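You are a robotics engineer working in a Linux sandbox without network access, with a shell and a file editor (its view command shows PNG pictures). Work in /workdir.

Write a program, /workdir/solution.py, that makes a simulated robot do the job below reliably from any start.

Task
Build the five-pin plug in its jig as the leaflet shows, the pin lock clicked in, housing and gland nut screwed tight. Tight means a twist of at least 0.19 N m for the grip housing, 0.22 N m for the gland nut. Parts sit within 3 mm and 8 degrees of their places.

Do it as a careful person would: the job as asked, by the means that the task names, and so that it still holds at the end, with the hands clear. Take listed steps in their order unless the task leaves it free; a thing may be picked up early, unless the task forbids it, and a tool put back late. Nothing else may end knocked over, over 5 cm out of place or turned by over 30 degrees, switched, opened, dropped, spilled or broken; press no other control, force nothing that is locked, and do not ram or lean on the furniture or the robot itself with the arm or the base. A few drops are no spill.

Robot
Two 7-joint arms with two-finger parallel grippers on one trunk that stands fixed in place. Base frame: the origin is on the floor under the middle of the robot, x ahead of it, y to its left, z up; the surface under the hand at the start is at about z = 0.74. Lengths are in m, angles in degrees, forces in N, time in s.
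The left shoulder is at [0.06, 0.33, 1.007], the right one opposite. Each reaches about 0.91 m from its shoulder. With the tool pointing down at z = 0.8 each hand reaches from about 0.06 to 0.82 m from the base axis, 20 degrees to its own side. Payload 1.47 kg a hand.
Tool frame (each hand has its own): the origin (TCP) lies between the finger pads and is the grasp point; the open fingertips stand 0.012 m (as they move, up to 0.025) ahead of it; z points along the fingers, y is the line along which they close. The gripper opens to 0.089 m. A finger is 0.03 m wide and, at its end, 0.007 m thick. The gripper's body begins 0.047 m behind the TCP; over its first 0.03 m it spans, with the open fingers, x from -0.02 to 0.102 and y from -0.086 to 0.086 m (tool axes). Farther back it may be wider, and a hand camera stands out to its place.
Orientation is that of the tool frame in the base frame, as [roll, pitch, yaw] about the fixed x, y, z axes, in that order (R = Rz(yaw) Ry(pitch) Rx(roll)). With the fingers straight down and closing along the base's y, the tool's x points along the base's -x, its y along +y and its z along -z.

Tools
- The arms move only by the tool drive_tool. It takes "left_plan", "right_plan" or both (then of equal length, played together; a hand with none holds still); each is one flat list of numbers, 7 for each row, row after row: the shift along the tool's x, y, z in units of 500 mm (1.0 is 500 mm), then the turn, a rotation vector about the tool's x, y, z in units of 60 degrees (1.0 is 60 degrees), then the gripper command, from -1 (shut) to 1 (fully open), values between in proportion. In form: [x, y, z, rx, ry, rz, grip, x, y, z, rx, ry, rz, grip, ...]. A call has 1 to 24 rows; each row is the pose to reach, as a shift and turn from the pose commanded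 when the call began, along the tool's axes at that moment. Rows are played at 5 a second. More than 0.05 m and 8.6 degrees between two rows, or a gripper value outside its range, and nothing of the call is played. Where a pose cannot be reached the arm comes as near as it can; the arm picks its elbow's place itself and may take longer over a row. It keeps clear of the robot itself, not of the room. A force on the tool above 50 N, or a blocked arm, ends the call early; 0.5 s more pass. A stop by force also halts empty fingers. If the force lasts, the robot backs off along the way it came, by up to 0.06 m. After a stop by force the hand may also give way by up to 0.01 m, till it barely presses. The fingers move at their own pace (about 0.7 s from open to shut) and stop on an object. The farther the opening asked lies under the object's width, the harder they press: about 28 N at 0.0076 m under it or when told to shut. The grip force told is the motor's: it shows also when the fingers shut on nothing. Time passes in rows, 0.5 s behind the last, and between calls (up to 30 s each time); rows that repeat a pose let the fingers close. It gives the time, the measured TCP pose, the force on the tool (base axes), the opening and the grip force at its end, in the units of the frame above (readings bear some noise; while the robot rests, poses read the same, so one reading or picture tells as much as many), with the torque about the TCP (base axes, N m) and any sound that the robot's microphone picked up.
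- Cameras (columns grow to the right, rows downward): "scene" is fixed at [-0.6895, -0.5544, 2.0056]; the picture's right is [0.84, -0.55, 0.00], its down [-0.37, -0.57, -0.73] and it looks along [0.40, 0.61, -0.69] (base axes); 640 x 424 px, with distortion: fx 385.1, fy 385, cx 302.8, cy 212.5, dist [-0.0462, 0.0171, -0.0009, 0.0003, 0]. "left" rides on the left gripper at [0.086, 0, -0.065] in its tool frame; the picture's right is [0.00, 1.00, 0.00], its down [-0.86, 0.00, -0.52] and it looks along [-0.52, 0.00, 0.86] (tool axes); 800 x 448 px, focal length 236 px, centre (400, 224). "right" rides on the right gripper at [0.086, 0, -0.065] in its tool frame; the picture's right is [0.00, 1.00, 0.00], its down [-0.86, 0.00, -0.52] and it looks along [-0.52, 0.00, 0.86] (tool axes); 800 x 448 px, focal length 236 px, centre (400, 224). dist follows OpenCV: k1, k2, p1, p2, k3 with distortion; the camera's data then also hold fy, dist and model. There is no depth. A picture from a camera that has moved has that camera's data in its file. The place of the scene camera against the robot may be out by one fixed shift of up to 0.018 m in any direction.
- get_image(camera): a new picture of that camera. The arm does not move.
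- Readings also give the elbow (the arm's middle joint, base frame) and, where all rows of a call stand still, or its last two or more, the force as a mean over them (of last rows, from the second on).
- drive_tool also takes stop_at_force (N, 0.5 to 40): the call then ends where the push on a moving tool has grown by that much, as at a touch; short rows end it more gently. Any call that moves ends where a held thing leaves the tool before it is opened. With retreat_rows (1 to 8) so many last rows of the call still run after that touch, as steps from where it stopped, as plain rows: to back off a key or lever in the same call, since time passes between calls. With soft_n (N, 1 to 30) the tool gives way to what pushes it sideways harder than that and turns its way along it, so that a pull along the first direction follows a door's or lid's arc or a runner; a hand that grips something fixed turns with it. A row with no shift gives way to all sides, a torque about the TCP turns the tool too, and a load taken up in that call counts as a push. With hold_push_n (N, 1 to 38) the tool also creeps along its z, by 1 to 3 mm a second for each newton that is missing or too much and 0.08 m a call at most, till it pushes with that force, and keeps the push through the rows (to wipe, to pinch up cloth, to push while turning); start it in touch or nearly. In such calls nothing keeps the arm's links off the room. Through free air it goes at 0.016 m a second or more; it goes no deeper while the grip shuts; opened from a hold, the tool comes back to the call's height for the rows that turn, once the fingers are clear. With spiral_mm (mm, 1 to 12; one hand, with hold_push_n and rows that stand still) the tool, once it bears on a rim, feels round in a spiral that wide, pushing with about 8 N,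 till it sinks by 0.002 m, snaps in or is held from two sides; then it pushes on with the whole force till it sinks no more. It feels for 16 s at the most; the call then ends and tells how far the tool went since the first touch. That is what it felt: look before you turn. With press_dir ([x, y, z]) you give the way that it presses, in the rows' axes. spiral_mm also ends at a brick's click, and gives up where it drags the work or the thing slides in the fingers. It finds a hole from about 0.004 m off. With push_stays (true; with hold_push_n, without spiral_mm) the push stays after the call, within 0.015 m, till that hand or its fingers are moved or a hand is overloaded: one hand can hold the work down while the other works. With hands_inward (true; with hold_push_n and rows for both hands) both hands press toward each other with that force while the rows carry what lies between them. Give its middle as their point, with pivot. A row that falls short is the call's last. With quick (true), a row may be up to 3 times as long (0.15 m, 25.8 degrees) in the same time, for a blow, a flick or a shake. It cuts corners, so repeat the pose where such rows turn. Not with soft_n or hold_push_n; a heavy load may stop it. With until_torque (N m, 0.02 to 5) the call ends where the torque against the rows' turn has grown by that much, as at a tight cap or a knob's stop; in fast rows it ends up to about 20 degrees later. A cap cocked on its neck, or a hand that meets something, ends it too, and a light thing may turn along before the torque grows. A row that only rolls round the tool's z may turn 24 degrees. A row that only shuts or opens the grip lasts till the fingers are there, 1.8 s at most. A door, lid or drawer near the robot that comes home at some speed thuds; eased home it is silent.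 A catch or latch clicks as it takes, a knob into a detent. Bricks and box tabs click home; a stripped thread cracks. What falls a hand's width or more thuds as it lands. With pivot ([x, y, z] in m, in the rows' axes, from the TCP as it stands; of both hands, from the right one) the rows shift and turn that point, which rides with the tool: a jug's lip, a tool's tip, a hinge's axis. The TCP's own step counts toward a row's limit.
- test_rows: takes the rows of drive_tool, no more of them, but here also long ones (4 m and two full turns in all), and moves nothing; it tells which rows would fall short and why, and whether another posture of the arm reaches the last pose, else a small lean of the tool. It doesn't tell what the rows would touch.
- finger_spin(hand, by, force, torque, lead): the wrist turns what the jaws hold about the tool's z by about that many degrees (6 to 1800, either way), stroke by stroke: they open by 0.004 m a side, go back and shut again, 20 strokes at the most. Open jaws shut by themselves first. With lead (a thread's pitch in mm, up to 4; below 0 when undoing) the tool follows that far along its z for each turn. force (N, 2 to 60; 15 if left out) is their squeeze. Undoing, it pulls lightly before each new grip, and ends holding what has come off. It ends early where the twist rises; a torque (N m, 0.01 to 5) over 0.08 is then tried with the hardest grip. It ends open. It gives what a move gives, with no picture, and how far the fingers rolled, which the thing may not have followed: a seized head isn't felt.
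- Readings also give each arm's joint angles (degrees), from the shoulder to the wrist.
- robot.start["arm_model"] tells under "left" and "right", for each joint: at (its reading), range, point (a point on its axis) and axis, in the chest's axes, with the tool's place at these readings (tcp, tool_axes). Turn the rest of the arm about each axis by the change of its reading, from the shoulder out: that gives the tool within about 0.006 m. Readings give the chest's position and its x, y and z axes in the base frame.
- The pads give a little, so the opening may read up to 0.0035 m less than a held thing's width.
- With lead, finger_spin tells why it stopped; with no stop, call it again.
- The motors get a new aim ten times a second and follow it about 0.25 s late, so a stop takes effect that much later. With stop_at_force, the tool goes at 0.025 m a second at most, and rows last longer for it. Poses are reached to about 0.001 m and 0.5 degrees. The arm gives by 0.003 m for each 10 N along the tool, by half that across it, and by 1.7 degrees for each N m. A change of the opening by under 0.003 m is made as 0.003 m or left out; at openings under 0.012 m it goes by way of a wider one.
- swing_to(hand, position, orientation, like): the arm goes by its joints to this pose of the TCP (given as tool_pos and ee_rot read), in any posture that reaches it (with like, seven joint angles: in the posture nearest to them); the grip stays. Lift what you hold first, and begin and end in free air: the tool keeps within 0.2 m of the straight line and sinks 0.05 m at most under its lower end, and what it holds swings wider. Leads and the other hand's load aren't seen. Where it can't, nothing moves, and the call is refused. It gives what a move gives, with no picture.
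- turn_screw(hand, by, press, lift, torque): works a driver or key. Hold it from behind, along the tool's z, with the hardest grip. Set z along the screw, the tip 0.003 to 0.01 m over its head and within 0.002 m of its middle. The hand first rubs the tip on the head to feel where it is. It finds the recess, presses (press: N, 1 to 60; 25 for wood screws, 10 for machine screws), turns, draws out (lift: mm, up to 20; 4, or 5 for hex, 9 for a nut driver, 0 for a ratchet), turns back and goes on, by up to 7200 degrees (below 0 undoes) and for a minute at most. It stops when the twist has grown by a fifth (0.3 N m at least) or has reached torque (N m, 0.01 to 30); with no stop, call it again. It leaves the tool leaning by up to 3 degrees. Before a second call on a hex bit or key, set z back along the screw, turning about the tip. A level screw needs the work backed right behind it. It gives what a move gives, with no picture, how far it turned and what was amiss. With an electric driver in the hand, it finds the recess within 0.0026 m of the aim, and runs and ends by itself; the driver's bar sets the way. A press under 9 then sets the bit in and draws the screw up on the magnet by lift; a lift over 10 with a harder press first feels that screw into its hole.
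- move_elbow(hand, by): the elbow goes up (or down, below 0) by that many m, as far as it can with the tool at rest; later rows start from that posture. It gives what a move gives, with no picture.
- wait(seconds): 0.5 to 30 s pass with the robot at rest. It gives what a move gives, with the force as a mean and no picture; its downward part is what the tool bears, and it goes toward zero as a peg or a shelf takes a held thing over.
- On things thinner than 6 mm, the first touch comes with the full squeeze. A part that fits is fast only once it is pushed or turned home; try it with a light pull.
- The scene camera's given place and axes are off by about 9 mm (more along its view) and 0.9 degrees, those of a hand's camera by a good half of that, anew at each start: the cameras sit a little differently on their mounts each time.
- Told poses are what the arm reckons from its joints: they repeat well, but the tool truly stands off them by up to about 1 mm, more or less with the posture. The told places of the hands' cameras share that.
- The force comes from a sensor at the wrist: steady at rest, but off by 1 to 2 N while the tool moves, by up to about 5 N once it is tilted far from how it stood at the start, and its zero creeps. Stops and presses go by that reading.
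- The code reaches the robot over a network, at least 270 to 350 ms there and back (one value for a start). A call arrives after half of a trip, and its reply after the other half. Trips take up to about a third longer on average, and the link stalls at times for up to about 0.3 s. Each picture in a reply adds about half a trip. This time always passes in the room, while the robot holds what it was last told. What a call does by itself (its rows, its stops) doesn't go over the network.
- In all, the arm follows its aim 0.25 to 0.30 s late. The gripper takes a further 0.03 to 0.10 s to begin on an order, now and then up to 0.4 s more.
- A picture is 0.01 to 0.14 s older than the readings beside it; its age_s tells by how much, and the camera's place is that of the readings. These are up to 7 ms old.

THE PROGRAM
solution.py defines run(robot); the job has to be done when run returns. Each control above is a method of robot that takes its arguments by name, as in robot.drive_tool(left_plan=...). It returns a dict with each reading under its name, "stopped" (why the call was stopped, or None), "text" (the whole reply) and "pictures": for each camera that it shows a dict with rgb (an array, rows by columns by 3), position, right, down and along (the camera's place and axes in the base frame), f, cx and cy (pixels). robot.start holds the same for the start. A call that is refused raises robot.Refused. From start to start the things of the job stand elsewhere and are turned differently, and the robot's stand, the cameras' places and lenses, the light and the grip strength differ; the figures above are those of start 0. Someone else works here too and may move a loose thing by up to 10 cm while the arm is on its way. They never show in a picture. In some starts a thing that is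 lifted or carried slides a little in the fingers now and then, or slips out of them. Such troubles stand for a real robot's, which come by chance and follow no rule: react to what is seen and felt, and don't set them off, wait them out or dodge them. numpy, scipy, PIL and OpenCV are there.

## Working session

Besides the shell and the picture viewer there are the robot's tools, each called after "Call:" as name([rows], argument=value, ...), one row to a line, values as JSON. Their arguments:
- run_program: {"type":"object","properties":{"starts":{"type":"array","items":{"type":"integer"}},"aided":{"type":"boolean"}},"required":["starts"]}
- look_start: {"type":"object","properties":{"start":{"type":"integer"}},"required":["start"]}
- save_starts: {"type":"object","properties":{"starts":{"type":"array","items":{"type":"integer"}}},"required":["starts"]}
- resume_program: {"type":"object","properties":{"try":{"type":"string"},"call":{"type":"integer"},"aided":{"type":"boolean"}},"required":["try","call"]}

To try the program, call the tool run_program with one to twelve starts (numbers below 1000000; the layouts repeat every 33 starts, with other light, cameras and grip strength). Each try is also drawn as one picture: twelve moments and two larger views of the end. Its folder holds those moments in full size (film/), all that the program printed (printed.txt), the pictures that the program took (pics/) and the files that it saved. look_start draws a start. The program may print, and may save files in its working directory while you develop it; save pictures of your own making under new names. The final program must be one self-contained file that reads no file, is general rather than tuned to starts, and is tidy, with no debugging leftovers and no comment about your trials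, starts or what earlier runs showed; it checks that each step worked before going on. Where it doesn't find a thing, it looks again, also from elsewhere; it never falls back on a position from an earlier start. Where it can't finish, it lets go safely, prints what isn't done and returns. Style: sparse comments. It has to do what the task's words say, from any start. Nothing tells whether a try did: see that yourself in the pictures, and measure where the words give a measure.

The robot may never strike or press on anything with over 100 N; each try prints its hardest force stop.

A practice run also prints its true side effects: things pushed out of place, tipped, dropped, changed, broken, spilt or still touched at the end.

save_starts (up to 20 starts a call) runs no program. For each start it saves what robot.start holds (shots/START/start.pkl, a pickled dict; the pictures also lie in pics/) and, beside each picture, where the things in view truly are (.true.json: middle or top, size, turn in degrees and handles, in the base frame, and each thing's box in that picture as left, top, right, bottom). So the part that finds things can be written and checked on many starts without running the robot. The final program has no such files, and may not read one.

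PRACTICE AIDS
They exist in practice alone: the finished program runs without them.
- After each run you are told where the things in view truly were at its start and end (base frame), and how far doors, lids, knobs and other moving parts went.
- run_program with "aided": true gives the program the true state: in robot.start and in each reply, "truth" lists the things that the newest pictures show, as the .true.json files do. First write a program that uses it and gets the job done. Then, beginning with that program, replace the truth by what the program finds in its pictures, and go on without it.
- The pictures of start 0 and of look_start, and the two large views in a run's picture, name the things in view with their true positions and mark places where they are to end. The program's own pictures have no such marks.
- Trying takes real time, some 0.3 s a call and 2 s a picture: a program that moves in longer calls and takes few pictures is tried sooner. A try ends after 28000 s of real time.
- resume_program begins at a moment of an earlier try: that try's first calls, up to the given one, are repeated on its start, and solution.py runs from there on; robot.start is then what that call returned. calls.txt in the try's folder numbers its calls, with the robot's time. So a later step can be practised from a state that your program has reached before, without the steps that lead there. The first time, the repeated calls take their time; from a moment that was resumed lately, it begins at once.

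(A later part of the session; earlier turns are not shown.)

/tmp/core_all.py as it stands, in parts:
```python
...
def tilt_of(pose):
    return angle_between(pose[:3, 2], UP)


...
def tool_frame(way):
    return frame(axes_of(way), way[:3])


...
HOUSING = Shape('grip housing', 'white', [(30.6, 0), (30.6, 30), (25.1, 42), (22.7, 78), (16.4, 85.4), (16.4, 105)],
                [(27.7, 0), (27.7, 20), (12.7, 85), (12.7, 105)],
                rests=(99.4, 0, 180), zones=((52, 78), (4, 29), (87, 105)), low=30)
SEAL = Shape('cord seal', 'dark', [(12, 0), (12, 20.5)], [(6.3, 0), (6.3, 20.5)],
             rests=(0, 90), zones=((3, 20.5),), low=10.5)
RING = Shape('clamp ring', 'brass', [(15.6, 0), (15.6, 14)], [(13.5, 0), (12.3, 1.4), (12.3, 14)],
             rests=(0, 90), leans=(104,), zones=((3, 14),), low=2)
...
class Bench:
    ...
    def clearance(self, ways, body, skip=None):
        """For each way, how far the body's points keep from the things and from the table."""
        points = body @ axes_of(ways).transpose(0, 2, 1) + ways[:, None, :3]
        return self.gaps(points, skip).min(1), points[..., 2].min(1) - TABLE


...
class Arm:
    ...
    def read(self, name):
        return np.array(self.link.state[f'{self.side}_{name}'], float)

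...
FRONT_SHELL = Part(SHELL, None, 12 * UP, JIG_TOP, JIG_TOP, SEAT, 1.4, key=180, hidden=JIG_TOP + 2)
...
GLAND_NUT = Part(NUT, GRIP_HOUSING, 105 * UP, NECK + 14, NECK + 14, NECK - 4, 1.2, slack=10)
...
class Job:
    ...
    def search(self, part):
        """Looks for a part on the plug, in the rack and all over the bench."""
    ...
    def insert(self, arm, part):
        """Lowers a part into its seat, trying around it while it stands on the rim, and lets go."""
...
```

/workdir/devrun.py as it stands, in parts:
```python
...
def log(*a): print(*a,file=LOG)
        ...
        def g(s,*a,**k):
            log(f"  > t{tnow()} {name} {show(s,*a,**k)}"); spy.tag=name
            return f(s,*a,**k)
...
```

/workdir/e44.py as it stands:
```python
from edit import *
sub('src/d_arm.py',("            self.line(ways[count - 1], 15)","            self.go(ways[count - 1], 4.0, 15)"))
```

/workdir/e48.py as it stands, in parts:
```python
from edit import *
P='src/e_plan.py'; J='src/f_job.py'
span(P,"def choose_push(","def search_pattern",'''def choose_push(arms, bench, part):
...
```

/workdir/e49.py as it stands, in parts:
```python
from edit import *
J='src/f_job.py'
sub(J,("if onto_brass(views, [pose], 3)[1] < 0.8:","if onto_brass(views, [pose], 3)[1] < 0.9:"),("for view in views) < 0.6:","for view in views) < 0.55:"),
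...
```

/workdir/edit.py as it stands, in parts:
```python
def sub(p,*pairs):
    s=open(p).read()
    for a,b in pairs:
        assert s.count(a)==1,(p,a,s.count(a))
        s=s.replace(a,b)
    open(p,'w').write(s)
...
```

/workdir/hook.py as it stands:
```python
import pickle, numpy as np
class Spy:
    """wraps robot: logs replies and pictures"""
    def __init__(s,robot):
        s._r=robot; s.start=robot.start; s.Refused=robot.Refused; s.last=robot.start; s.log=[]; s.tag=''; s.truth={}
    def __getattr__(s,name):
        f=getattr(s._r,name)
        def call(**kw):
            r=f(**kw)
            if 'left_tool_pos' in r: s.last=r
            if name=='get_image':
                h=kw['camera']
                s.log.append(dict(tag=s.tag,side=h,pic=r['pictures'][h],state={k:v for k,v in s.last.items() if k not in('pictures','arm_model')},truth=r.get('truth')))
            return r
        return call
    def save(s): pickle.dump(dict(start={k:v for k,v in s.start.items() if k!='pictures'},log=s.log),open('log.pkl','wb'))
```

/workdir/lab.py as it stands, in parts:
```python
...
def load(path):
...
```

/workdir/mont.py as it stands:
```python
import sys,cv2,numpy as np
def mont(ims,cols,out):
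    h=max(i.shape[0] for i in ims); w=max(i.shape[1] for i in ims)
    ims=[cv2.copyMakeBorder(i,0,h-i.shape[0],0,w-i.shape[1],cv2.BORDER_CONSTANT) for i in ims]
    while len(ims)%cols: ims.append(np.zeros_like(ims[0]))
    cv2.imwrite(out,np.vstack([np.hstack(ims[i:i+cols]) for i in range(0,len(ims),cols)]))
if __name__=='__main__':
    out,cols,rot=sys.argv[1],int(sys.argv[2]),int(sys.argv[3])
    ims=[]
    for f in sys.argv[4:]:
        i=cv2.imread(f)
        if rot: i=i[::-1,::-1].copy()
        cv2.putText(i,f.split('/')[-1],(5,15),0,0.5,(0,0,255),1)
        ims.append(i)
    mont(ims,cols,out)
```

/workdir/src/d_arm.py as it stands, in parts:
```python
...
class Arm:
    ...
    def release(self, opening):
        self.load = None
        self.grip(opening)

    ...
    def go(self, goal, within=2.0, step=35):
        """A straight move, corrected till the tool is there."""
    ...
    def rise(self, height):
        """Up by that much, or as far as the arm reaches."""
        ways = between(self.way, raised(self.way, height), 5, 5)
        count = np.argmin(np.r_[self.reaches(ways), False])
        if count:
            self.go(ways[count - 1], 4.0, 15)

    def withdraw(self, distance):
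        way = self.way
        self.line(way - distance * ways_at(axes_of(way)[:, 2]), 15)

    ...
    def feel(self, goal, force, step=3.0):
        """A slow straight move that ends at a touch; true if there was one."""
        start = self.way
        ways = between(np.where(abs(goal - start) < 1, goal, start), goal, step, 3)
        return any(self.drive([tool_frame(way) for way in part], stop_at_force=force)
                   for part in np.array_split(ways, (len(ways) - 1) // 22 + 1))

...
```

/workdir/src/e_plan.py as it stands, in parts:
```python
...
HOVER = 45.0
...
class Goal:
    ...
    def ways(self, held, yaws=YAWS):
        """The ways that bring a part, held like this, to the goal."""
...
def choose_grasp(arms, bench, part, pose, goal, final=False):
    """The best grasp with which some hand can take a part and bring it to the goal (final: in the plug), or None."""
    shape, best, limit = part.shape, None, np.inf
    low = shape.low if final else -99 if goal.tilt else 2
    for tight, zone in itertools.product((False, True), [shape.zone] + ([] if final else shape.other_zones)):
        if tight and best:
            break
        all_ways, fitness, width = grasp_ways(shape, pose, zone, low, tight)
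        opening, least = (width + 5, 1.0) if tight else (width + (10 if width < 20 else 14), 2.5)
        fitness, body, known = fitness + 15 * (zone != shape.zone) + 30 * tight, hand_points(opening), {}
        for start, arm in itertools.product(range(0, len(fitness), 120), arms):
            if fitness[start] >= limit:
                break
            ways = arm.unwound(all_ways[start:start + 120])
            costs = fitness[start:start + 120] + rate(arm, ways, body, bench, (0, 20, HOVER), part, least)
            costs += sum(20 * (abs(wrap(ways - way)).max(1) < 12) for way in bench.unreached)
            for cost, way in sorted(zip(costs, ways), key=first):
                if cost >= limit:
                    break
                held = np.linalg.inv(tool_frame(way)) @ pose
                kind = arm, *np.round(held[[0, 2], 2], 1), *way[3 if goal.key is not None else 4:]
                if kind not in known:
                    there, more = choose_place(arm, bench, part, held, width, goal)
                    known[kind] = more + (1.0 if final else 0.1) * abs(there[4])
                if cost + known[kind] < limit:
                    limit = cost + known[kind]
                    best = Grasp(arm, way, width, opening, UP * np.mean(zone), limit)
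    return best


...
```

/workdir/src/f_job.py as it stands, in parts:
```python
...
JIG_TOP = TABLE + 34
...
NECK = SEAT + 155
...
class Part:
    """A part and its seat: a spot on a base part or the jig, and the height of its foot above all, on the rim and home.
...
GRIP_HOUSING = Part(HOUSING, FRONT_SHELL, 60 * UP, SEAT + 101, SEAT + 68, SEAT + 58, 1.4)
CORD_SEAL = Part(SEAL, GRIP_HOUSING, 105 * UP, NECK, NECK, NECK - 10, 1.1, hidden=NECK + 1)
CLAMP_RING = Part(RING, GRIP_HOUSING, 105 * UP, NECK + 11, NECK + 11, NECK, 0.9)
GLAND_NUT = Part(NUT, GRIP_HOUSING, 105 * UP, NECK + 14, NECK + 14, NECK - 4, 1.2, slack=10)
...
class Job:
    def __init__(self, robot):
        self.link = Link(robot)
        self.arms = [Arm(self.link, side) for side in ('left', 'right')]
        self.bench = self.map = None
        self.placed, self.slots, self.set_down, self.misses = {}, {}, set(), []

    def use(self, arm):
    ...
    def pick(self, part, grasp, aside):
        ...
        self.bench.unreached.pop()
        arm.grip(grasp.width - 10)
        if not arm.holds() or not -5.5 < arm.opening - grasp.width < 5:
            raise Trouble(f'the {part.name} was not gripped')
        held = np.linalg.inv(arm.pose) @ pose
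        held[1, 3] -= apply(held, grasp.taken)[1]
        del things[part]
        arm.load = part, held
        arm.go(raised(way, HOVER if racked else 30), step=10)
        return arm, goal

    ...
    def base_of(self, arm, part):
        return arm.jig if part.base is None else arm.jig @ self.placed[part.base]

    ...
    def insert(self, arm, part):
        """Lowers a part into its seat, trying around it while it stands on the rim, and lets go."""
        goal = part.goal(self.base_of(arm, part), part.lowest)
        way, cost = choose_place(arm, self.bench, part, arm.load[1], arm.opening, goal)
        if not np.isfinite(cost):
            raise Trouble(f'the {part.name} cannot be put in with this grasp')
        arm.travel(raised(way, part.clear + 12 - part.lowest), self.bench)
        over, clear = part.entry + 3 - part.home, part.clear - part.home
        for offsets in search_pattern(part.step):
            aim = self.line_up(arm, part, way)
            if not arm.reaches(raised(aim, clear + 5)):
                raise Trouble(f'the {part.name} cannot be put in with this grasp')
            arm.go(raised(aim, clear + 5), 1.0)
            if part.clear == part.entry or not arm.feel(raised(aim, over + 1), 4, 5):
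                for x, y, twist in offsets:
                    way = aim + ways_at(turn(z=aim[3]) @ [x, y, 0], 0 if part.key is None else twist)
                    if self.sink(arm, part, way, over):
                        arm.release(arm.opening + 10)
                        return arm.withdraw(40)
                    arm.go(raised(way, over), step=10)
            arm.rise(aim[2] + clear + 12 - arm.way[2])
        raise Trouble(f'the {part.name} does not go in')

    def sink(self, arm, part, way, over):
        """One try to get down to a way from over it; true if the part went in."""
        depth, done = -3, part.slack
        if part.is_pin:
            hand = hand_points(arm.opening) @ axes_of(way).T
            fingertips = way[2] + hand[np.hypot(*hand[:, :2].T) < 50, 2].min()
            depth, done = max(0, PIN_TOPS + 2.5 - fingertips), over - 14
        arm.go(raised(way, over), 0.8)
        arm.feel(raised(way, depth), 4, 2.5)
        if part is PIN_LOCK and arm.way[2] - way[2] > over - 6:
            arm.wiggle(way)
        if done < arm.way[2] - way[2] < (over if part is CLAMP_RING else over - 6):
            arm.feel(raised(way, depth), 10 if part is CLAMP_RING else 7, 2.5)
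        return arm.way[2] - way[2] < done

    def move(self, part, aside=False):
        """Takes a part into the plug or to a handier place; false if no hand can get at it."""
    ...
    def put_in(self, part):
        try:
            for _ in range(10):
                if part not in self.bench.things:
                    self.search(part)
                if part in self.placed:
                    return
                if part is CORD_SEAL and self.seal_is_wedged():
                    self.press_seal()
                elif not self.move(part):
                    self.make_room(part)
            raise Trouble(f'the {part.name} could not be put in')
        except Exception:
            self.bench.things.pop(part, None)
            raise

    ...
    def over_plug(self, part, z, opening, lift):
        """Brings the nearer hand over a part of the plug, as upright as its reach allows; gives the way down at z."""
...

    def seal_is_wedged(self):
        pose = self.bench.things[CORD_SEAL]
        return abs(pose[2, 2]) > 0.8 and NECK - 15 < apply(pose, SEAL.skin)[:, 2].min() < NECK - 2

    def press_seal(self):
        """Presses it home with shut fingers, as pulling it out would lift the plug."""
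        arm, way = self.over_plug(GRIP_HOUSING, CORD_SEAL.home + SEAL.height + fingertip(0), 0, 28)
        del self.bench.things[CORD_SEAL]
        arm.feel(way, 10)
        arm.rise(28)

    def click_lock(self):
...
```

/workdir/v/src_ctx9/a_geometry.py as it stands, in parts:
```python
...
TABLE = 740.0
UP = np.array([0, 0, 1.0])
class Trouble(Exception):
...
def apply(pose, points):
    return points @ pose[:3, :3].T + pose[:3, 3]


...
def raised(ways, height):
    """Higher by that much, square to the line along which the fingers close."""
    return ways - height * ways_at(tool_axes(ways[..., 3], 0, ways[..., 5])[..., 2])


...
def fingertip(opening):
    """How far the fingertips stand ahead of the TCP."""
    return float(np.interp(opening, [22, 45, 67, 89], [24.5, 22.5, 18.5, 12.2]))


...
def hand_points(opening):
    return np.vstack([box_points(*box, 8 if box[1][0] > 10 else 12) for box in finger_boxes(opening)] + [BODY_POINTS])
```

View /workdir/v/m.png

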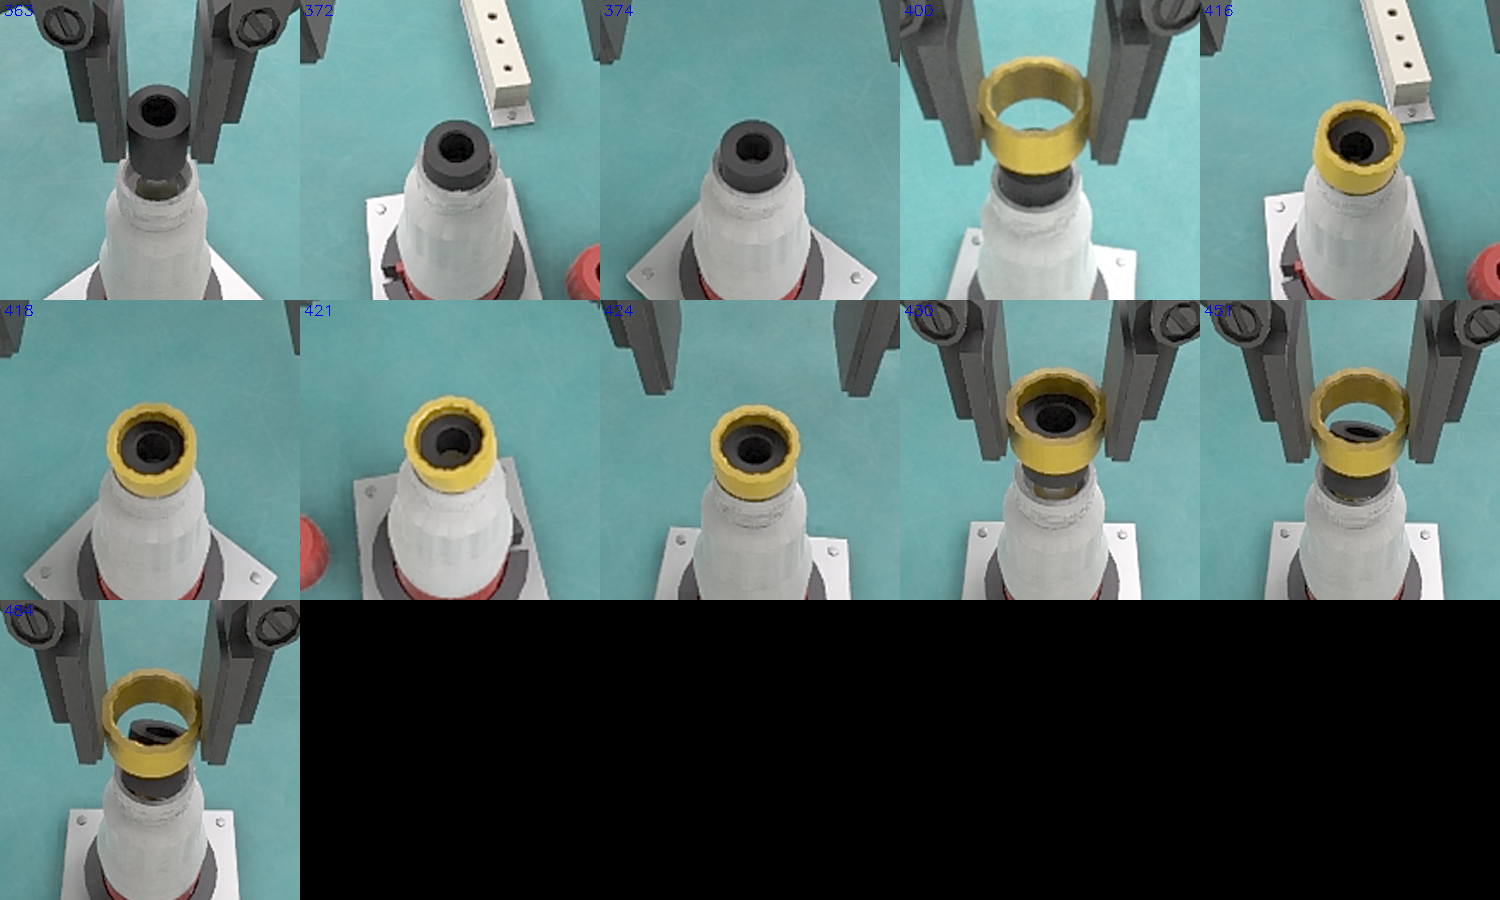

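```bash
cd /workdir && cat exp10.py; echo ------; cat devrun.py; echo -----; cat mk.sh; cat lg.sh; ls runs | tail -40 | tr '\n' ' '; sed -n 335,395p runs/062_start248/calls.txt | tr '\n' ';'
```

```text
"""resume with the nut in hand"""
from devrun import *
import devrun
def patch(job,spy,log):
    def catch_up(s):
        a=s.arms[1]; a.mount,j=pickle.load(open('/workdir/v/m201.pkl','rb')); a.asked=32.; s.arms[0].parked=True
        j[:3,3]+=[1.24,-1.27,0.5]; a.jig=j; s.arms[0].jig=j
        s.bench=Bench(j,frame(origin=(700,110,740)),frame(origin=(817,-159,740)))
        m=BenchMap.__new__(BenchMap); x,y=np.meshgrid(np.arange(220,1060,4.),np.arange(-760,760,4.),indexing='ij'); m.grid=np.stack([x,y,0*x+740],-1)
        m.bare=((s.bench.clearance(ways_at(m.grid.reshape(-1,3)+3*UP),np.zeros((1,3)))[0].reshape(x.shape)>0)&(x>300)&(y>-500)&(x<850)).astype(np.float32); s.map=m
        s.settle(FRONT_SHELL,FRONT_SHELL.seated(j),a)
        s.settle(GRIP_HOUSING,frame(origin=np.r_[j[:2,3],802]),a)
        for p in (CORD_SEAL,CLAMP_RING): s.settle(p,p.seated(s.base_of(a,p)),a)
        A=tool_axes(0,-15).T; a.load=GLAND_NUT,frame(A,np.array([-1.1,0,11.8])-A@NUT.middle)
        if MODE=='down': s.in_hand(a,a.look()); s.recover()
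        else: s.insert(a,GLAND_NUT); s.on_plug(GLAND_NUT,least=0.33)
    done=[]
    def once(s):
        if not done: done.append(1); catch_up(s)
    Job.steps=lambda s:[('catch up',partial(once,s)),('nut',lambda:s.put_in(GLAND_NUT)),('t',partial(s.tighten,GLAND_NUT,6,3,NECK-14))]
MODE=open('/workdir/v/mode').read().strip()
def run(robot): devrun.run(robot,patch)
------
"""dev wrapper: runs the core with logging"""
import sys,time,traceback,pickle
sys.path.insert(0,'/workdir')
import lab
from lab import *
from hook import Spy
LOG=open('dev.txt','w',buffering=1)
quiet=None
ORDER=[FRONT_SHELL,*PINS,PIN_LOCK,GRIP_HOUSING,CORD_SEAL,CLAMP_RING,GLAND_NUT]
def log(*a): print(*a,file=LOG)
def run(robot,patch=None):
    spy=Spy(robot); job=Job(spy)
    def tnow(): return spy.last['time']
    def pr(*a):
        log('!!!',*a)
        if sys.exc_info()[0] not in (None,Trouble): log(traceback.format_exc()); print(traceback.format_exc()[-150:]); raise SystemExit
    lab.print=pr
    def truth_err(shape,pose):
        tr=spy.log[-1]['truth'] if spy.log else None
        if not tr: return ''
        c=[(np.linalg.norm(apply(true_pose(t),shape.middle)-apply(pose,shape.middle)),t) for t in tr if t['name']==shape.name.replace('earth','green-banded earth')]
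        if not c: return 'no truth'
        t=min(c,key=first)[1]; tp=true_pose(t)
        k=wrap(bearing(pose[:3,0])-bearing(tp[:3,0])) if shape.holes and t['tilt']<20 else wrap(bearing(pose[:3,2])-t['yaw']) if 30<t['tilt']<150 else 0
        return f"err{np.round(apply(pose,shape.middle)-apply(tp,shape.middle),1)} key{k:.1f} truetilt {t['tilt']}"
    oc=Link.call
    def call(s,control,**kw):
        r=oc(s,control,**kw)
        if control!='get_image':
            h=kw.get('hand') or ('left' if 'left_plan' in kw else 'right')
            opts={k:v for k,v in kw.items() if not k.endswith('_plan') and k not in('hand','position','orientation','like')}
            extra={k:v for k,v in r.items() if not k.startswith(('left','right','chest','stopped')) and k not in('text','time','truth','pictures','stopped')}
            a=job.arms[h=='right']
            log(f"      . t{r['time']} {h[0]} {control[:5]} n{len(kw.get(h+'_plan',[]))//7} {opts or ''} {np.round(a.way,1)} F{r[h+'_force']} Mz{r[h+'_moment'][2]} w{a.opening:.1f} g{r[h+'_grip_force']} q{','.join(str(round(x)) for x in r[h+'_joint angles'])} {extra or ''} {(r['stopped'] or '').replace('the force on the tool changed by as much as was asked','TOUCH')[:110]}")
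        return r
    Link.call=call
    of=lab.fit
    def fit_(views,shape,pose,*a,**kw):
        p,s=of(views,shape,pose,*a,**kw)
        if quiet is not None: quiet.append(s)
        else: log(f"    fit {shape.name} v{len(views)} #{len(spy.log)-1} share {s:.2f} at {np.round(p[:3,3],1)} moved {np.round(apply(p,shape.middle)-apply(pose,shape.middle),1)} tilt {tilt_of(p):.1f} x{bearing(p[:3,0]):.1f}",truth_err(shape,p) if shape.name in NAMES or shape is EARTH else '')
        spy.log[-1].setdefault('fits',[]).append((shape.name,p,s,views[-1].camera,len(views)))
        return p,s
    lab.fit=fit_
    def trace(cls,name,show=lambda *a,**k:''):
        f=getattr(cls,name)
        def g(s,*a,**k):
            log(f"  > t{tnow()} {name} {show(s,*a,**k)}"); spy.tag=name
            return f(s,*a,**k)
        setattr(cls,name,g)
    for n in ('survey','calibrate','click_lock','tighten','sort_pins','recover','make_room'): trace(Job,n)
    trace(Job,'pick',lambda s,p,*a:f"{p.name} {np.round(s.bench.things[p][:3,3])} tilt {tilt_of(s.bench.things[p]):.0f}")
    trace(Job,'put_down',lambda s,arm,goals:f"{arm.load[0].name}")
    trace(Job,'put_in',lambda s,p:f"=========== {p.name}")
    trace(Job,'insert',lambda s,arm,p:p.name); trace(Job,'on_plug',lambda s,p,**k:p.name)
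    op=Job.on_plug
    def op_(s,p,**k):
        r=op(s,p,**k); spy.log[-1]['on_plug']=(ORDER.index(p),r,p in s.placed,p.seated(s.base_of(s.main,p)))
        log('  > ONPLUG',p.name,r,'placed' if p in s.placed else 'NOT PLACED'); return r
    Job.on_plug=op_
    oc2=View.coloured
    def col(s,*a):
        r=oc2(s,*a); log(f'    colour {r:.2f}'); return r
    View.coloured=col
    ob=lab.onto_brass
    def ob_(v,p,span):
        r=ob(v,p,span); log('    brass',len(v),len(p),r[0][:2],round(float(r[1]),2)); return r
    lab.onto_brass=ob_
    osm=lab.solve_mount
    def sm(t,sights,jig):
        m,j=osm(t,sights,jig); log('  > MOUNT',len(sights),(np.linalg.inv(t)@m)[:3,3],rotation_of((np.linalg.inv(t)@m)[:3,:3]),j[:3,3],round(bearing(j[:3,0]),2)); return m,j
    lab.solve_mount=sm
    oi=Job.in_hand
    def ih(s,arm,view):
        shape=arm.load[0].shape; before=truth_err(shape,view.tool@arm.load[1]); h0=arm.load[1]
        global quiet
        quiet=[]; r=oi(s,arm,view); sh,quiet=quiet,None
        r=bool(np.linalg.norm(apply(arm.load[1],shape.middle)-apply(h0,shape.middle))>1.5)
        log(f"  > INHAND {shape.name} slid={r} before {before}",f"after {truth_err(shape,view.tool@arm.load[1])} d{np.round(apply(arm.load[1],shape.middle)-apply(h0,shape.middle),1)} r{rotation_of(arm.load[1][:3,:3]@h0[:3,:3].T)[1]:.1f} shares {sh[0]:.2f} {max(sh[1:]):.2f}")
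        return r
    Job.in_hand=ih
    og=lab.choose_grasp
    def cg(arms,bench,p,pose,goal,*a,**k):
        t=time.time(); g=og(arms,bench,p,pose,goal,*a,**k)
        if g: log(f"    grasp {p.name}:",g and (g.arm.side,np.round(g.way,1),round(g.cost,1),np.round(goal.foot),goal.tilt),f'{time.time()-t:.1f}s')
        return g
    lab.choose_grasp=cg
    if patch: patch(job,spy,log)
    t0=time.time()
    try: job.run()
    except SystemExit: pass
    except Exception: log(traceback.format_exc()); print(traceback.format_exc()[-200:])
    for a in job.arms:
        d=np.linalg.inv(a.told_mount)@a.mount; log('mount',a.side,d[:3,3],Rotation.from_matrix(d[:3,:3]).as_rotvec(degrees=True),np.median(a.offsets[:12],axis=0) if a.offsets else '')
    log('real',round(time.time()-t0))
    for e in spy.log: e['mount']=job.arms[e['side']=='right'].mount; e['offset']=np.median(job.arms[e['side']=='right'].offsets[:12] or [np.zeros(3)],axis=0)
    spy.save()
-----
#!/bin/bash
# mk.sh dev|final
cd /workdir
if [ "$1" = dev ]; then cp v/stub.py solution.py; else cat src/[a-z]_*.py > solution.py; fi
#!/bin/bash
# lg.sh run from-pattern nlines [grep-v pattern]
awk -v p="$2" '$0~p{f=1} f' runs/$1/dev.txt | sed 's/ q[-0-9,]*//; s/stopped in row [0-9]* ([a-z]* hand): //; s/; the commanded.*//; s/.stop_at_force.: /saf/; s/ key0.0//; s/np.float64//' | tr -s ' ' | grep -v -E "${4:-^$}" | cut -c1-190 | head -$3
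059_start23 059_start29 059_start4 059_start9 060_start222 060_start223 060_start224 060_start225 060_start226 060_start227 060_start228 060_start229 060_start230 060_start231 060_start232 060_start233 061_start234 061_start235 061_start236 061_start237 061_start238 061_start239 061_start240 061_start241 061_start242 061_start243 061_start244 061_start245 062_start246 062_start247 062_start248 062_start249 062_start250 062_start251 062_start252 062_start253 062_start254 062_start255 062_start256 062_start257 335 740.0 s drive_tool;336 741.5 s drive_tool;337 741.9 s get_image;338 744.9 s drive_tool;339 747.3 s drive_tool;340 747.7 s get_image;341 750.4 s drive_tool;342 753.5 s drive_tool;343 754.0 s get_image;344 755.3 s drive_tool;345 756.5 s drive_tool;346 759.4 s drive_tool;347 761.0 s drive_tool;348 762.7 s drive_tool;349 765.8 s drive_tool;350 768.1 s drive_tool;351 768.5 s get_image;352 770.4 s drive_tool;353 772.4 s drive_tool;354 773.9 s drive_tool;355 776.3 s drive_tool;356 777.4 s drive_tool;357 778.6 s drive_tool;358 779.7 s drive_tool;359 781.3 s drive_tool;360 784.0 s drive_tool;361 785.6 s drive_tool;362 787.1 s drive_tool;363 792.2 s drive_tool;364 793.6 s drive_tool;365 798.4 s drive_tool;366 798.9 s get_image;367 804.0 s drive_tool;368 804.3 s get_image;369 807.9 s drive_tool;370 810.1 s drive_tool;371 810.5 s get_image;372 813.3 s drive_tool;373 816.5 s drive_tool;374 817.0 s get_image;375 818.4 s drive_tool;376 821.1 s drive_tool;377 822.6 s drive_tool;378 824.5 s drive_tool;379 825.9 s drive_tool;380 826.2 s get_image;381 828.2 s drive_tool;382 829.3 s drive_tool;383 830.5 s drive_tool;384 831.6 s drive_tool;385 832.7 s drive_tool;386 834.5 s drive_tool;387 835.6 s drive_tool;388 836.8 s drive_tool;389 838.4 s drive_tool;390 839.5 s drive_tool;391 840.7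 s drive_tool;392 841.9 s drive_tool;393 843.2 s drive_tool;394 844.9 s drive_tool;395 846.0 s drive_tool;
```

```bash
cd /workdir && cat exp11.py; echo -----; cat exp9.py; echo ----; cat lab.py
```

```text
"""the ring is first taken for upside down, so that it is flipped twice"""
from devrun import *
import devrun
def patch(job,spy,log):
    ot=View.toothed; n=[0]
    def th(s,pose):
        r=ot(s,pose); fake=CLAMP_RING not in job.set_down
        t=[t for t in spy.log[-1]['truth'] or [] if t['name']=='clamp ring']
        log('!!! TOOTHED',round(float(r),1),'fake' if fake else '','true tilt',t and t[0]['tilt'],f'#{len(spy.log)-1}')
        return 1.0 if fake else r
    View.toothed=th
    oi=Job.inspect
    def ins(s,view,part):
        b=s.bench.things[part]; r=oi(s,view,part)
        if part is CLAMP_RING:
            t=[t for t in spy.log[-1]['truth'] or [] if t['name']=='clamp ring']
            log('!!! INSPECT',r,'believed',np.round(b[:3,3]),round(tilt_of(b)),'now',part in s.bench.things and (np.round(s.bench.things[part][:3,3]),round(tilt_of(s.bench.things[part]))),t and (t[0]['centre'],t[0]['tilt']))
        return r
    Job.inspect=ins
def run(robot): devrun.run(robot,patch)
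-----
"""drops of all but the pins"""
import exp3
exp3.SPARE=lambda p:p.is_pin
run=exp3.run
----
import sys,glob,pickle,types,json,time
sys.path.insert(0,'/workdir')
src=''.join(open(f).read() for f in sorted(glob.glob('/workdir/src/[a-z]_*.py')))
open('/tmp/core_all.py','w').write(src)
exec(compile(src,'/tmp/core_all.py','exec'))
from mont import mont
np.set_printoptions(precision=2,suppress=True,linewidth=200)
CN=Rotation.from_matrix(np.array([[0,1,0],[-0.8558,0,-0.5173],[-0.5173,0,0.8558]]).T).as_matrix()
M0=frame(CN,[86,0,-64.1])
NAMES={'front shell':SHELL,'pin lock':LOCK,'grip housing':HOUSING,'cord seal':SEAL,'clamp ring':RING,'gland nut':NUT,'brass pin':PIN,'green-banded earth pin':EARTH}
def true_pose(t):
    s=NAMES[t['name']]; c=np.array(t['centre'])*1e3
    R=turn(z=t['yaw'])@turn(y=t['tilt']) if t['tilt']>20 else turn(z=t['yaw']-90)
    if s is SHELL and t['tilt']<20: c=c-2*R[:,0]
    return frame(R,c-R@s.middle)
def load(path):
    D=pickle.load(open(path+'/log.pkl','rb'))
    arms={h:types.SimpleNamespace(mount=M0.copy(),gain=np.ones(3,np.float32),side=h) for h in('left','right')}
    V=[]
    for e in D['log']:
        p=e['pic']; h=e['side']
        C=Rotation.from_matrix(np.array([p['right'],p['down'],p['along']]).T).as_matrix()
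        tool=frame(C,np.array(p['position'])*1e3)@np.linalg.inv(M0)
        v=View(arms[h],p,tool,e['state'][h+'_width']*1e3); v.tag=e['tag']; v.truth=e['truth']; v.rgb=p['rgb']; v.state=e['state']; V.append(v)
    return V
def truths(V):
    T={}
    for v in V:
        for t in v.truth or []:
            if t['name']!='brass pin': T[t['name']]=t
    return T
def labels(v):
    im=np.full(v.rgb.shape,90,np.uint8)
    for k,c in (('teal',(110,110,0)),('white',(255,255,255)),('dark',(0,0,0)),('red',(0,0,255)),('brass',(0,220,255))): im[v.masks[k]]=c
    im[~v.free]=im[~v.free]//2+np.uint8([100,0,100])
    return im
def overlay(v,shape,pose,size=400,floor=0,margin=10,meas=False):
    P,px,n,s=v.measure(shape,pose,1.5,floor); uv=v.project(apply(pose,P))
    al=v.project(apply(pose,shape.rings)).reshape(-1,2); al=np.vstack([al,uv])
    lo,hi=al.min(0)-margin,al.max(0)+margin; c=(lo+hi)/2; k=size/max(hi-lo)
    A=np.array([[k,0,size/2-k*c[0]],[0,k,size/2-k*c[1]]])
    im=cv2.warpAffine(v.rgb[:,:,::-1].copy(),A,(size,size),flags=cv2.INTER_CUBIC); im=(255*(im/255.)**0.7).astype(np.uint8)
    e=((uv-px)*n).sum(1)
    for p,ok in zip(uv,(s>4)&(abs(e)<0.8)): cv2.circle(im,tuple(np.round((A@np.r_[p,1])*16).astype(int)),16,(255,80,0) if ok and shape.colour in('white','brass') else (0,255,255) if ok else (255,0,255),-1,cv2.LINE_AA,4)
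    return im[::-1,::-1].copy()
def calib(views,jig):
    seeds=[];use=[]
    for v in views:
        g=locate([v],JIG,jig[:3,3])
        if g and g[0][0]>0.5:
            p,q=fit([v],JIG,frame(jig[:3,:3],g[0][1][:3,3]),reaches=(6,4,3,2))
            if q>0.4: seeds.append(p); use.append(v)
    p,q=fit(use,JIG,jig,seeds=seeds,reaches=(2,2,1.5))
    return p,q,len(use)
def crop(v,p,r=45,size=400):
    p=np.array(p,float); c=v.project(p); d=np.linalg.norm(v.camera[:3,3]-p); k=size/(2*r*v.focal/d)
    A=np.array([[k,0,size/2-k*c[0]],[0,k,size/2-k*c[1]]])
    im=cv2.warpAffine(v.rgb[:,:,::-1].copy(),A,(size,size),flags=cv2.INTER_CUBIC); return (255*(im/255.)**0.6).astype(np.uint8)[::-1,::-1]
def sheet(ims,cols,name='v/m.png'):
    ims=list(ims)+[0*ims[0]]*(-len(ims)%cols)
    cv2.imwrite(name,np.vstack([np.hstack(ims[i:i+cols]) for i in range(0,len(ims),cols)]))
def loadm(path):
    V=load(path); D=pickle.load(open(path+'/log.pkl','rb'))
    for v,e in zip(V,D['log']):
        v.arm.mount=e['mount']@np.linalg.inv(Arm_told)@Arm_told; v.tool=v.tool@M0@np.linalg.inv(Arm_told); v.tool[:3,3]+=e['offset']; v.renew(); v.fits=e.get('fits',[]); v.on_plug=e.get('on_plug')
    return V
Arm_told=frame(turn(y=-31.15) @ turn(z=90), (86, 0, -64.1))
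def loadp(path):
    """views from the pics of a plain run, calibrated anew"""
    from PIL import Image
    arms={h:types.SimpleNamespace(mount=Arm_told.copy(),gain=np.ones(3,np.float32),side=h) for h in('left','right')}; V={}
    for f in sorted(glob.glob(path+'/pics/*.json')):
        n,h=f.split('/')[-1][:-5].split('_')
        if n=='000' or h=='scene': continue
        p=json.load(open(f)); p['rgb']=np.array(Image.open(f[:-4]+'png').convert('RGB'))
        C=Rotation.from_matrix(np.array([p['right'],p['down'],p['along']]).T).as_matrix()
        v=View(arms[h],p,frame(C,np.array(p['position'])*1e3)@np.linalg.inv(Arm_told),70); v.rgb=p['rgb']; V[int(n)]=v
    return V
class Log:
    """lazy views of a dev run"""
    def __init__(s,run):
        s.E=pickle.load(open(f'/workdir/runs/{run}/log.pkl','rb'))['log']; s.c={}
        s.arms={h:types.SimpleNamespace(mount=None,gain=np.ones(3,np.float32),side=h) for h in('left','right')}
    def __len__(s): return len(s.E)
    def __getitem__(s,i):
        if i not in s.c:
            e=s.E[i]; p=e['pic']; a=s.arms[e['side']]; a.mount=e['mount']
            C=Rotation.from_matrix(np.array([p['right'],p['down'],p['along']]).T).as_matrix()
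            tool=frame(C,np.array(p['position'])*1e3)@np.linalg.inv(Arm_told); tool[:3,3]+=e['offset']
            v=View(a,p,tool,e['state'][e['side']+'_width']*1e3); v.tag,v.truth,v.rgb,v.fits,v.on_plug=e['tag'],e['truth'],p['rgb'],e.get('fits',[]),e.get('on_plug')
            if len(s.c)>25: s.c.pop(next(iter(s.c)))
            s.c[i]=v
        return s.c[i]
    def near(s,p,lo,hi,n=2):
        c=sorted((np.linalg.norm(np.array(e['pic']['position'])*1e3-p),i) for i,e in enumerate(s.E) if lo<=i<hi)
        return [i for _,i in c[:n+6] if s[i].sample(s[i].free,np.array([p]))[0]][:n]
def way_of(T):
    yaw,roll,pitch=Rotation.from_matrix(T[:3,:3]@tool_axes(0.0).T).as_euler('ZXY',degrees=True); return np.r_[T[:3,3],yaw,-pitch,roll]
def calp(V,jig):
    """calibrates the arms of a plain run"""
    jig=frame(origin=jig)
    for arm in {id(v.arm):v.arm for v in V.values()}.values():
        sights=[]
        for n in sorted(V)[:21]:
            v=V[n]
            if v.arm is not arm: continue
            st=[jig]+[frame(origin=p[:3,3]) for _,p in locate([v],JIG,jig[:3,3])[:2]]
            p,s=max([fit([v],JIG,x,AFLOAT,(8,6,4,3,2)) for x in st],key=second)
            if s>0.5: sights.append((v,p))
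        arm.mount,j=solve_mount(Arm_told,sights,jig); print(arm.side,len(sights),j[:3,3],(np.linalg.inv(Arm_told)@arm.mount)[:3,3])
    for v in V.values(): v.renew()
```

```bash
cd /workdir && ls runs/*/dev.txt | wc -l; python3 - <<'E'
import glob,re
for f in sorted(glob.glob('runs/0[45]*/dev.txt')):
    L=open(f).read().split('\n')
    for i,l in enumerate(L):
        if re.search(r'> t\S+ insert clamp ring',l):
            j=i+1; out=[]
            while j<len(L) and 'ONPLUG' not in L[j] and 'recover' not in L[j] and j<i+200:
                out.append(L[j]); j+=1
            feels=[re.search(r"'stop_at_force': (\d+).*?\[ *(\S+) +(\S+) +(\S+) +(\S+) +(\S+).*F(\[.*?\])",o) for o in out if 'stop_at_force' in o]
            fs=[(m.group(1),m.group(4),m.group(7).split(',')[2][:-1].strip()) for m in feels if m]
            fits=[re.search(r'share (\S+) at \[.* (\S+) *\] moved.*tilt (\S+) x',o) for o in out if 'fit clamp ring' in o]
            fits=[m.groups() for m in fits if m]
            best=max(fits,key=lambda t:float(t[0])) if fits else None
            ih=[o for o in out if 'INHAND' in o]
            print(f.split('/')[1],len(fs),' '.join('/'.join(x) for x in fs[-3:]),best,L[j][-22:] if j<len(L) else '')
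E
```

```text
76
040_start107 1 4/933.7/1.1 ('0.83', '908.2', '0.1') clamp ring True placed
048_start117 0  None   > t805.3 recover 
048_start119 0  None   > t1071.3 recover 
048_start120 0  None   > t1028.2 recover 
049_start118 1 4/933.3/0.9 ('0.82', '907.2', '0.2') clamp ring True placed
057_start12 1 4/933.8/0.2 ('0.76', '907.7', '0.2') clamp ring True placed
057_start16 1 4/935.3/0.1 ('0.85', '907.5', '0.3') clamp ring True placed
057_start27 2 4/942.8/1.1 10/933.1/5.9 ('0.85', '907.3', '0.2') clamp ring True placed
057_start3 2 4/944.4/0.1 10/934.3/6.5 ('0.86', '908.2', '0.6') clamp ring True placed
058_start18 2 4/945.6/-0.3 10/935.6/7.0 ('0.85', '907.3', '0.3') clamp ring True placed
058_start3 3 4/944.1/-0.2 10/942.1/0.0 4/934.1/0.9 ('0.84', '908.3', '0.2') clamp ring True placed
059_start14 0  None   > t1481.9 recover 
059_start14 2 4/944./0.3 10/934.1/4.4 ('0.84', '907.7', '0.4') clamp ring True placed
059_start21 0  None   > t914.5 recover 
059_start21 3 4/944.6/0.7 10/941.8/0.0 4/936.9/-0.4 ('0.77', '910.1', '5.1') p ring True NOT PLACED
059_start21 12 10/945.6/0.6 4/945.5/-0.1 10/936.1/3.1 ('0.85', '908.1', '0.9') clamp ring True placed
059_start23 0  None   > t1274.0 recover 
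059_start23 1 4/933.3/0.9 ('0.79', '907.9', '0.2') clamp ring True placed
059_start29 0  None   > t1244.8 recover 
059_start4 0  None   > t1749.3 recover 
059_start4 1 4/935.1/1.1 ('0.84', '907.7', '0.3') clamp ring True placed
059_start9 0  None   > t1131.6 recover 
059_start9 2 4/943.7/-0.4 10/934./4.8 ('0.79', '907.8', '0.5') clamp ring True placed
```

```bash
cd /workdir && python3 - <<'E'
import glob,re,collections
import numpy as np
R=collections.defaultdict(list)
for f in sorted(glob.glob('runs/0[2-5]*/dev.txt')):
    L=open(f).read().split('\n'); name=None
    for i,l in enumerate(L):
        m=re.search(r'> t\S+ pick (\w+ \w+)',l)
        if m: name=m.group(1); seen=False
        m=re.search(r'drive n2 .*F(\[.*?\]).* w(\S+) g(\S+)',l)
        if m and name and float(m.group(3))>5:
            F=np.array(eval(m.group(1)))
            m2=re.search(r'F(\[.*?\])',L[i+1])
            if m2: R[name].append((F[2]-eval(m2.group(1))[2],np.linalg.norm(F-eval(m2.group(1))),f))
            name=None
for k,v in R.items():
    a=np.array([x[:2] for x in v]); print(k,len(v),np.percentile(a[:,0],[0,50,95,100]).round(1),np.percentile(a[:,1],[50,95,100]).round(1),max(v,key=lambda x:x[1])[2])
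E
grep -n "def hand_points" -A32 src/a_geometry.py; grep -n "def fingertip" -A6 src/a_geometry.py; grep -n "class Trouble" -A3 src/*.py; cat exp3.py
```

```text
front shell 118 [0.  1.2 1.9 3.9] [1.3 2.4 4.9] runs/049_start118/dev.txt
earth pin 74 [0.1 0.7 1.1 2.5] [0.8 1.2 2.6] runs/047_start116/dev.txt
brass pin 288 [-0.3  0.6  0.9  1.9] [0.6 1.1 2.5] runs/042_start110/dev.txt
pin lock 82 [-0.7  0.5  1.1  2.6] [0.5 1.1 3. ] runs/040_start107/dev.txt
grip housing 138 [-0.5  0.9  1.7  3.2] [0.9 1.8 3.4] runs/027_start15/dev.txt
cord seal 85 [-0.1  0.5  2.9  5.3] [0.6 3.  5.3] runs/035_start19/dev.txt
clamp ring 84 [-0.4  0.2  0.6  1.1] [0.4 0.7 1.1] runs/033_start23/dev.txt
gland nut 58 [-0.3  0.4  1.1  2.4] [0.5 1.2 2.6] runs/025_start5/dev.txt
147:def hand_points(opening):
148-    return np.vstack([box_points(*box, 8 if box[1][0] > 10 else 12) for box in finger_boxes(opening)] + [BODY_POINTS])
127:def fingertip(opening):
128-    """How far the fingertips stand ahead of the TCP."""
129-    return float(np.interp(opening, [22, 45, 67, 89], [24.5, 22.5, 18.5, 12.2]))
130-
131-
132-def finger_boxes(opening):
133-    tip, y = fingertip(opening), opening / 2
src/a_geometry.py:21:class Trouble(Exception):
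src/a_geometry.py-22-    pass
src/a_geometry.py-23-
src/a_geometry.py-24-
"""fault injection: every part is let go once in its first carry"""
from devrun import *
import devrun,os
SPARE=lambda p:False; SPAN=(1.2,6)
def patch(job,spy,log):
    rng=np.random.default_rng(); due={}; clock={}; pending=[]
    oc=Link.call
    def call(s,control,**kw):
        for a in job.arms:
            k=a.side+'_plan'
            if k in kw and a.load and 'stop_at_force' not in kw:
                p=a.load[0]; rows=np.array(kw[k]).reshape(-1,7)
                if p not in due: due[p]=rng.uniform(*SPAN) if not SPARE(p) else 1e9; clock[p]=0
                i=int((due[p]-clock[p])/0.2); clock[p]+=0.2*len(rows)+1.0
                if i<len(rows):
                    i=max(i,0); rows=np.vstack([rows,rows[-1:],rows[-1:]])[:i+2]; rows[i:,6]=min(1,(a.opening+9)/44.35-1); kw[k]=list(map(float,rows.ravel())); due[p]=1e9
                    r=oc(s,control,**kw); log('!!! INJECT',p.name,np.round(a.way[:3]-job.bench.jig[:3,3])); pending[:]=[p]; return r
        r=oc(s,control,**kw)
        if control=='get_image' and pending:
            p=pending[0]
            for t in r.get('truth') or []:
                if t['name']==p.name.replace('earth','green-banded earth'):
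                    c=np.array(t['centre'])*1e3-job.bench.jig[:3,3]
                    if p in PINS[1:] and t['tilt']<3 and (abs(c[2]-43)<2 or abs(c[2]-57)<2): continue
                    log('!!! LANDED',p.name,np.round(c),'tilt',t['tilt'],'yaw',t['yaw'],f'#{len(spy.log)-1}'); pending.clear(); break
        return r
    Link.call=call
    oa=Job.attempt
    def attempt(s,name,step):
        ok=oa(s,name,step)
        if not ok: log('!!! GAVE UP',name)
        if not ok and 'pin' in name and 'lock' not in name:
            with suppress(Trouble): s.recover()
            return True
        return ok
    Job.attempt=attempt
def run(robot): devrun.run(robot,patch)
```

```bash
cd /workdir && cp -r src v/src_ctx10a && python3 - <<'E'
from edit import sub
sub('src/d_arm.py',
("""    def withdraw(self, distance):""",
'''    def lift(self, height):
        """Up with the load, which is let go if it is stuck."""
        if self.feel(raised(self.way, height), 15, 5):
            part = self.load[0]
            self.release(self.opening + 10)
            raise Trouble(f'the {part.name} is stuck')

    def withdraw(self, distance):'''))
sub('src/e_plan.py',
("""            costs += sum(20 *""",
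"""            alive = np.flatnonzero(np.isfinite(costs))
            costs[alive[bench.clearance(ways[alive], hand_points(width), part)[0] < 0.5]] = np.inf
            costs += sum(20 *"""))
sub('src/f_job.py',
("""        arm.go(raised(way, HOVER if racked else 30), step=10)
""","""        arm.lift(HOVER if racked else 30)
"""),
("self.placed, self.slots, self.set_down, self.misses = {}, {}, set(), []",
 "self.placed, self.slots, self.set_down, self.misses = {}, {}, set(), []\n        self.seal_in_doubt = False"),
("""        over, clear = part.entry + 3 - part.home, part.clear - part.home
""","""        over, clear = part.entry + 3 - part.home, part.clear - part.home
        self.seal_in_doubt |= part is CLAMP_RING
"""),
("""        if done < arm.way[2] - way[2] < (over if part is CLAMP_RING else over - 6):
            arm.feel(raised(way, depth), 10 if part is CLAMP_RING else 7, 2.5)
""","""        low, high, force = (1, over, 10) if part is CLAMP_RING else (done, over - 6, 7)
        if low < arm.way[2] - way[2] < high:
            arm.feel(raised(way, depth), force, 2.5)
"""),
("""                if part is CORD_SEAL and self.seal_is_wedged():
                    self.press_seal()
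                elif not self.move(part):
""","""                if part is CLAMP_RING and self.seal_in_doubt and self.bench.things[part][2, 3] < JIG_TOP + 20:
                    self.check_seal()
                elif self.is_wedged(part):
                    self.press_home(part)
                elif not self.move(part):
"""),
('''    def seal_is_wedged(self):
        pose = self.bench.things[CORD_SEAL]
        return abs(pose[2, 2]) > 0.8 and NECK - 15 < apply(pose, SEAL.skin)[:, 2].min() < NECK - 2

    def press_seal(self):
        """Presses it home with shut fingers, as pulling it out would lift the plug."""
        arm, way = self.over_plug(GRIP_HOUSING, CORD_SEAL.home + SEAL.height + fingertip(0), 0, 28)
        del self.bench.things[CORD_SEAL]
        arm.feel(way, 10)
        arm.rise(28)
''','''    def is_wedged(self, part):
        """Whether the seal sticks part way in the neck, or the ring on the seal."""
        if part not in (CORD_SEAL, CLAMP_RING):
            return False
        pose = self.bench.things[part]
        aside = np.hypot(*(apply(pose, part.shape.middle) - self.base_of(self.main, part)[:3, 3])[:2])
        foot = apply(pose, part.shape.skin)[:, 2].min()
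        return abs(pose[2, 2]) > 0.8 and part.home - 5 < foot < part.entry - 2 and (part is CORD_SEAL or aside < 5)

    def press_home(self, part):
        """Presses on it with the fingertips, as pulling at it would lift what it sticks to."""
        arm, way = self.over_plug(GRIP_HOUSING, part.home + part.shape.height + fingertip(0) - 3, 13, 31)
        del self.bench.things[part]
        arm.feel(way, 14)
        arm.rise(28)

    def check_seal(self):
        """A ring that has come off again may have drawn the seal out."""
        self.placed.pop(CORD_SEAL, None)
        self.bench.things.pop(CORD_SEAL, None)
        self.put_in(CORD_SEAL)
        self.seal_in_doubt = False
'''),
("""                with suppress(Trouble):
                    arm.rise(max(40, TABLE + 140 - arm.way[2]))
""","""                with suppress(Trouble):
                    if arm.load:
                        arm.lift(20)
                    arm.rise(max(40, TABLE + 140 - arm.way[2]))
"""),
("CLAMP_RING = Part(RING, GRIP_HOUSING, 105 * UP, NECK + 11, NECK + 11, NECK, 0.9)","CLAMP_RING = Part(RING, GRIP_HOUSING, 105 * UP, NECK + 11, NECK + 11, NECK, 0.9)"))
E
awk 'length>120' src/*.py; sed -n 120,150p src/a_geometry.py
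```

```text
def circle(radius, z, count=24, centre=(0, 0, 0)):
    return radius * heading((np.arange(count) + 0.5) * 360 / count) + z * UP + centre


# ---------------------------------------------------------------- the hand

def fingertip(opening):
    """How far the fingertips stand ahead of the TCP."""
    return float(np.interp(opening, [22, 45, 67, 89], [24.5, 22.5, 18.5, 12.2]))


def finger_boxes(opening):
    tip, y = fingertip(opening), opening / 2
    knuckle, level = np.interp(opening, [0, 44, 89], [52, 72, 86]), np.interp(opening, [0, 44, 89], [-34, -42, -47])
    boxes = [((-15, y, tip - 5), (15, y + 8, tip)), ((-15, y, tip - 45), (15, y + 14, tip - 5)),
             ((-8, y, level), (8, (y + 14 + knuckle) / 2, tip - 42)), ((-8, y, -90), (8, knuckle, level))]
    return boxes + [((a[0], -b[1], a[2]), (b[0], -a[1], b[2])) for a, b in boxes]


HAND_BOXES = [((-20, -52, -85), (20, 52, -43)), ((-38, -48, -190), (38, 48, -85)),
              ((-58, -16, -118), (-38, 16, -82)), ((80, -22, -100), (110, 22, -60)),
              ((38, -16, -130), (95, 16, -88))]
BODY_POINTS = np.vstack([box_points(*box, 11 if box[1][2] > -70 else 22) for box in HAND_BOXES]
                        + [circle(65, z, 10) for z in (-195, -240, -285)])


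def hand_points(opening):
    return np.vstack([box_points(*box, 8 if box[1][0] > 10 else 12) for box in finger_boxes(opening)] + [BODY_POINTS])
```

```bash
cd /workdir && cat > exp12.py <<'E'
"""the ring is let go too high and askew, several times"""
from devrun import *
import devrun
def patch(job,spy,log):
    rng=np.random.default_rng(); bad=[False]
    def tr(name):
        t=[t for t in spy.log[-1]['truth'] or [] if t['name']==name]
        return t and (np.round(np.array(t[0]['centre'])*1e3-np.r_[job.bench.jig[:2,3],0],1),t[0]['tilt'])
    osk=Job.sink
    def sink(s,arm,part,way,over):
        if part is CLAMP_RING and bad[0]:
            bad[0]=False; dz,dp=rng.uniform(3,9),rng.uniform(-12,12)
            w=way.copy(); w[4]+=dp; c=apply(arm.load[1],RING.middle)
            w[:3]+=apply(tool_frame(way),c)-apply(tool_frame(w),c)
            arm.go(raised(w,over+2),0.8); arm.feel(raised(w,dz),10,2.5)
            log('!!! INJECT',round(dz,1),round(dp,1),'got',round(arm.way[2]-w[2],1)); return True
        return osk(s,arm,part,way,over)
    Job.sink=sink
    op=Job.on_plug
    def on_plug(s,p,**k):
        r=op(s,p,**k)
        if p in (CLAMP_RING,CORD_SEAL):
            th=s.bench.things.get(p)
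            log('!!! SEEN',p.name,r,p in s.placed,th is not None and (np.round(apply(th,p.shape.middle)-np.r_[job.bench.jig[:2,3],0],1),round(tilt_of(th),1),s.is_wedged(p)),'TRUE ring',tr('clamp ring'),'seal',tr('cord seal'))
        return r
    Job.on_plug=on_plug
    for n in('press_home','check_seal'):
        def wrap_(n=n,f=getattr(Job,n)):
            def g(s,*a): log('!!!',n,*[x.name for x in a]); return f(s,*a)
            setattr(Job,n,g)
        wrap_()
    def arm_bad(): bad[0]=True; log('!!! ---- round')
    def take_off(s):
        s.placed.pop(CLAMP_RING,None)
        if CLAMP_RING in s.bench.things and s.bench.things[CLAMP_RING][2,3]>850: s.move(CLAMP_RING,aside=True)
    def steps(s):
        P=lambda p:(p.name,partial(s.put_in,p))
        L=[('ready',s.get_ready),P(FRONT_SHELL),P(GRIP_HOUSING),('t',partial(s.tighten,GRIP_HOUSING,52,4,NECK-HOUSING.height)),P(CORD_SEAL)]
        for i in range(4): L+=[('bad',arm_bad),P(CLAMP_RING)]+[('off',partial(take_off,s))]*(i<3)
        return L+[P(GLAND_NUT),('t2',partial(s.tighten,GLAND_NUT,6,3,NECK-14))]
    Job.steps=steps
def run(robot): devrun.run(robot,patch)
E
cat v/stub.py; cp solution.py v/last_final.py; cat > solution.py <<'E'
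import sys
sys.path.insert(0,'/workdir')
from exp12 import run
E
```

```text
import sys; sys.path.insert(0,'/workdir')
from devrun import run
```

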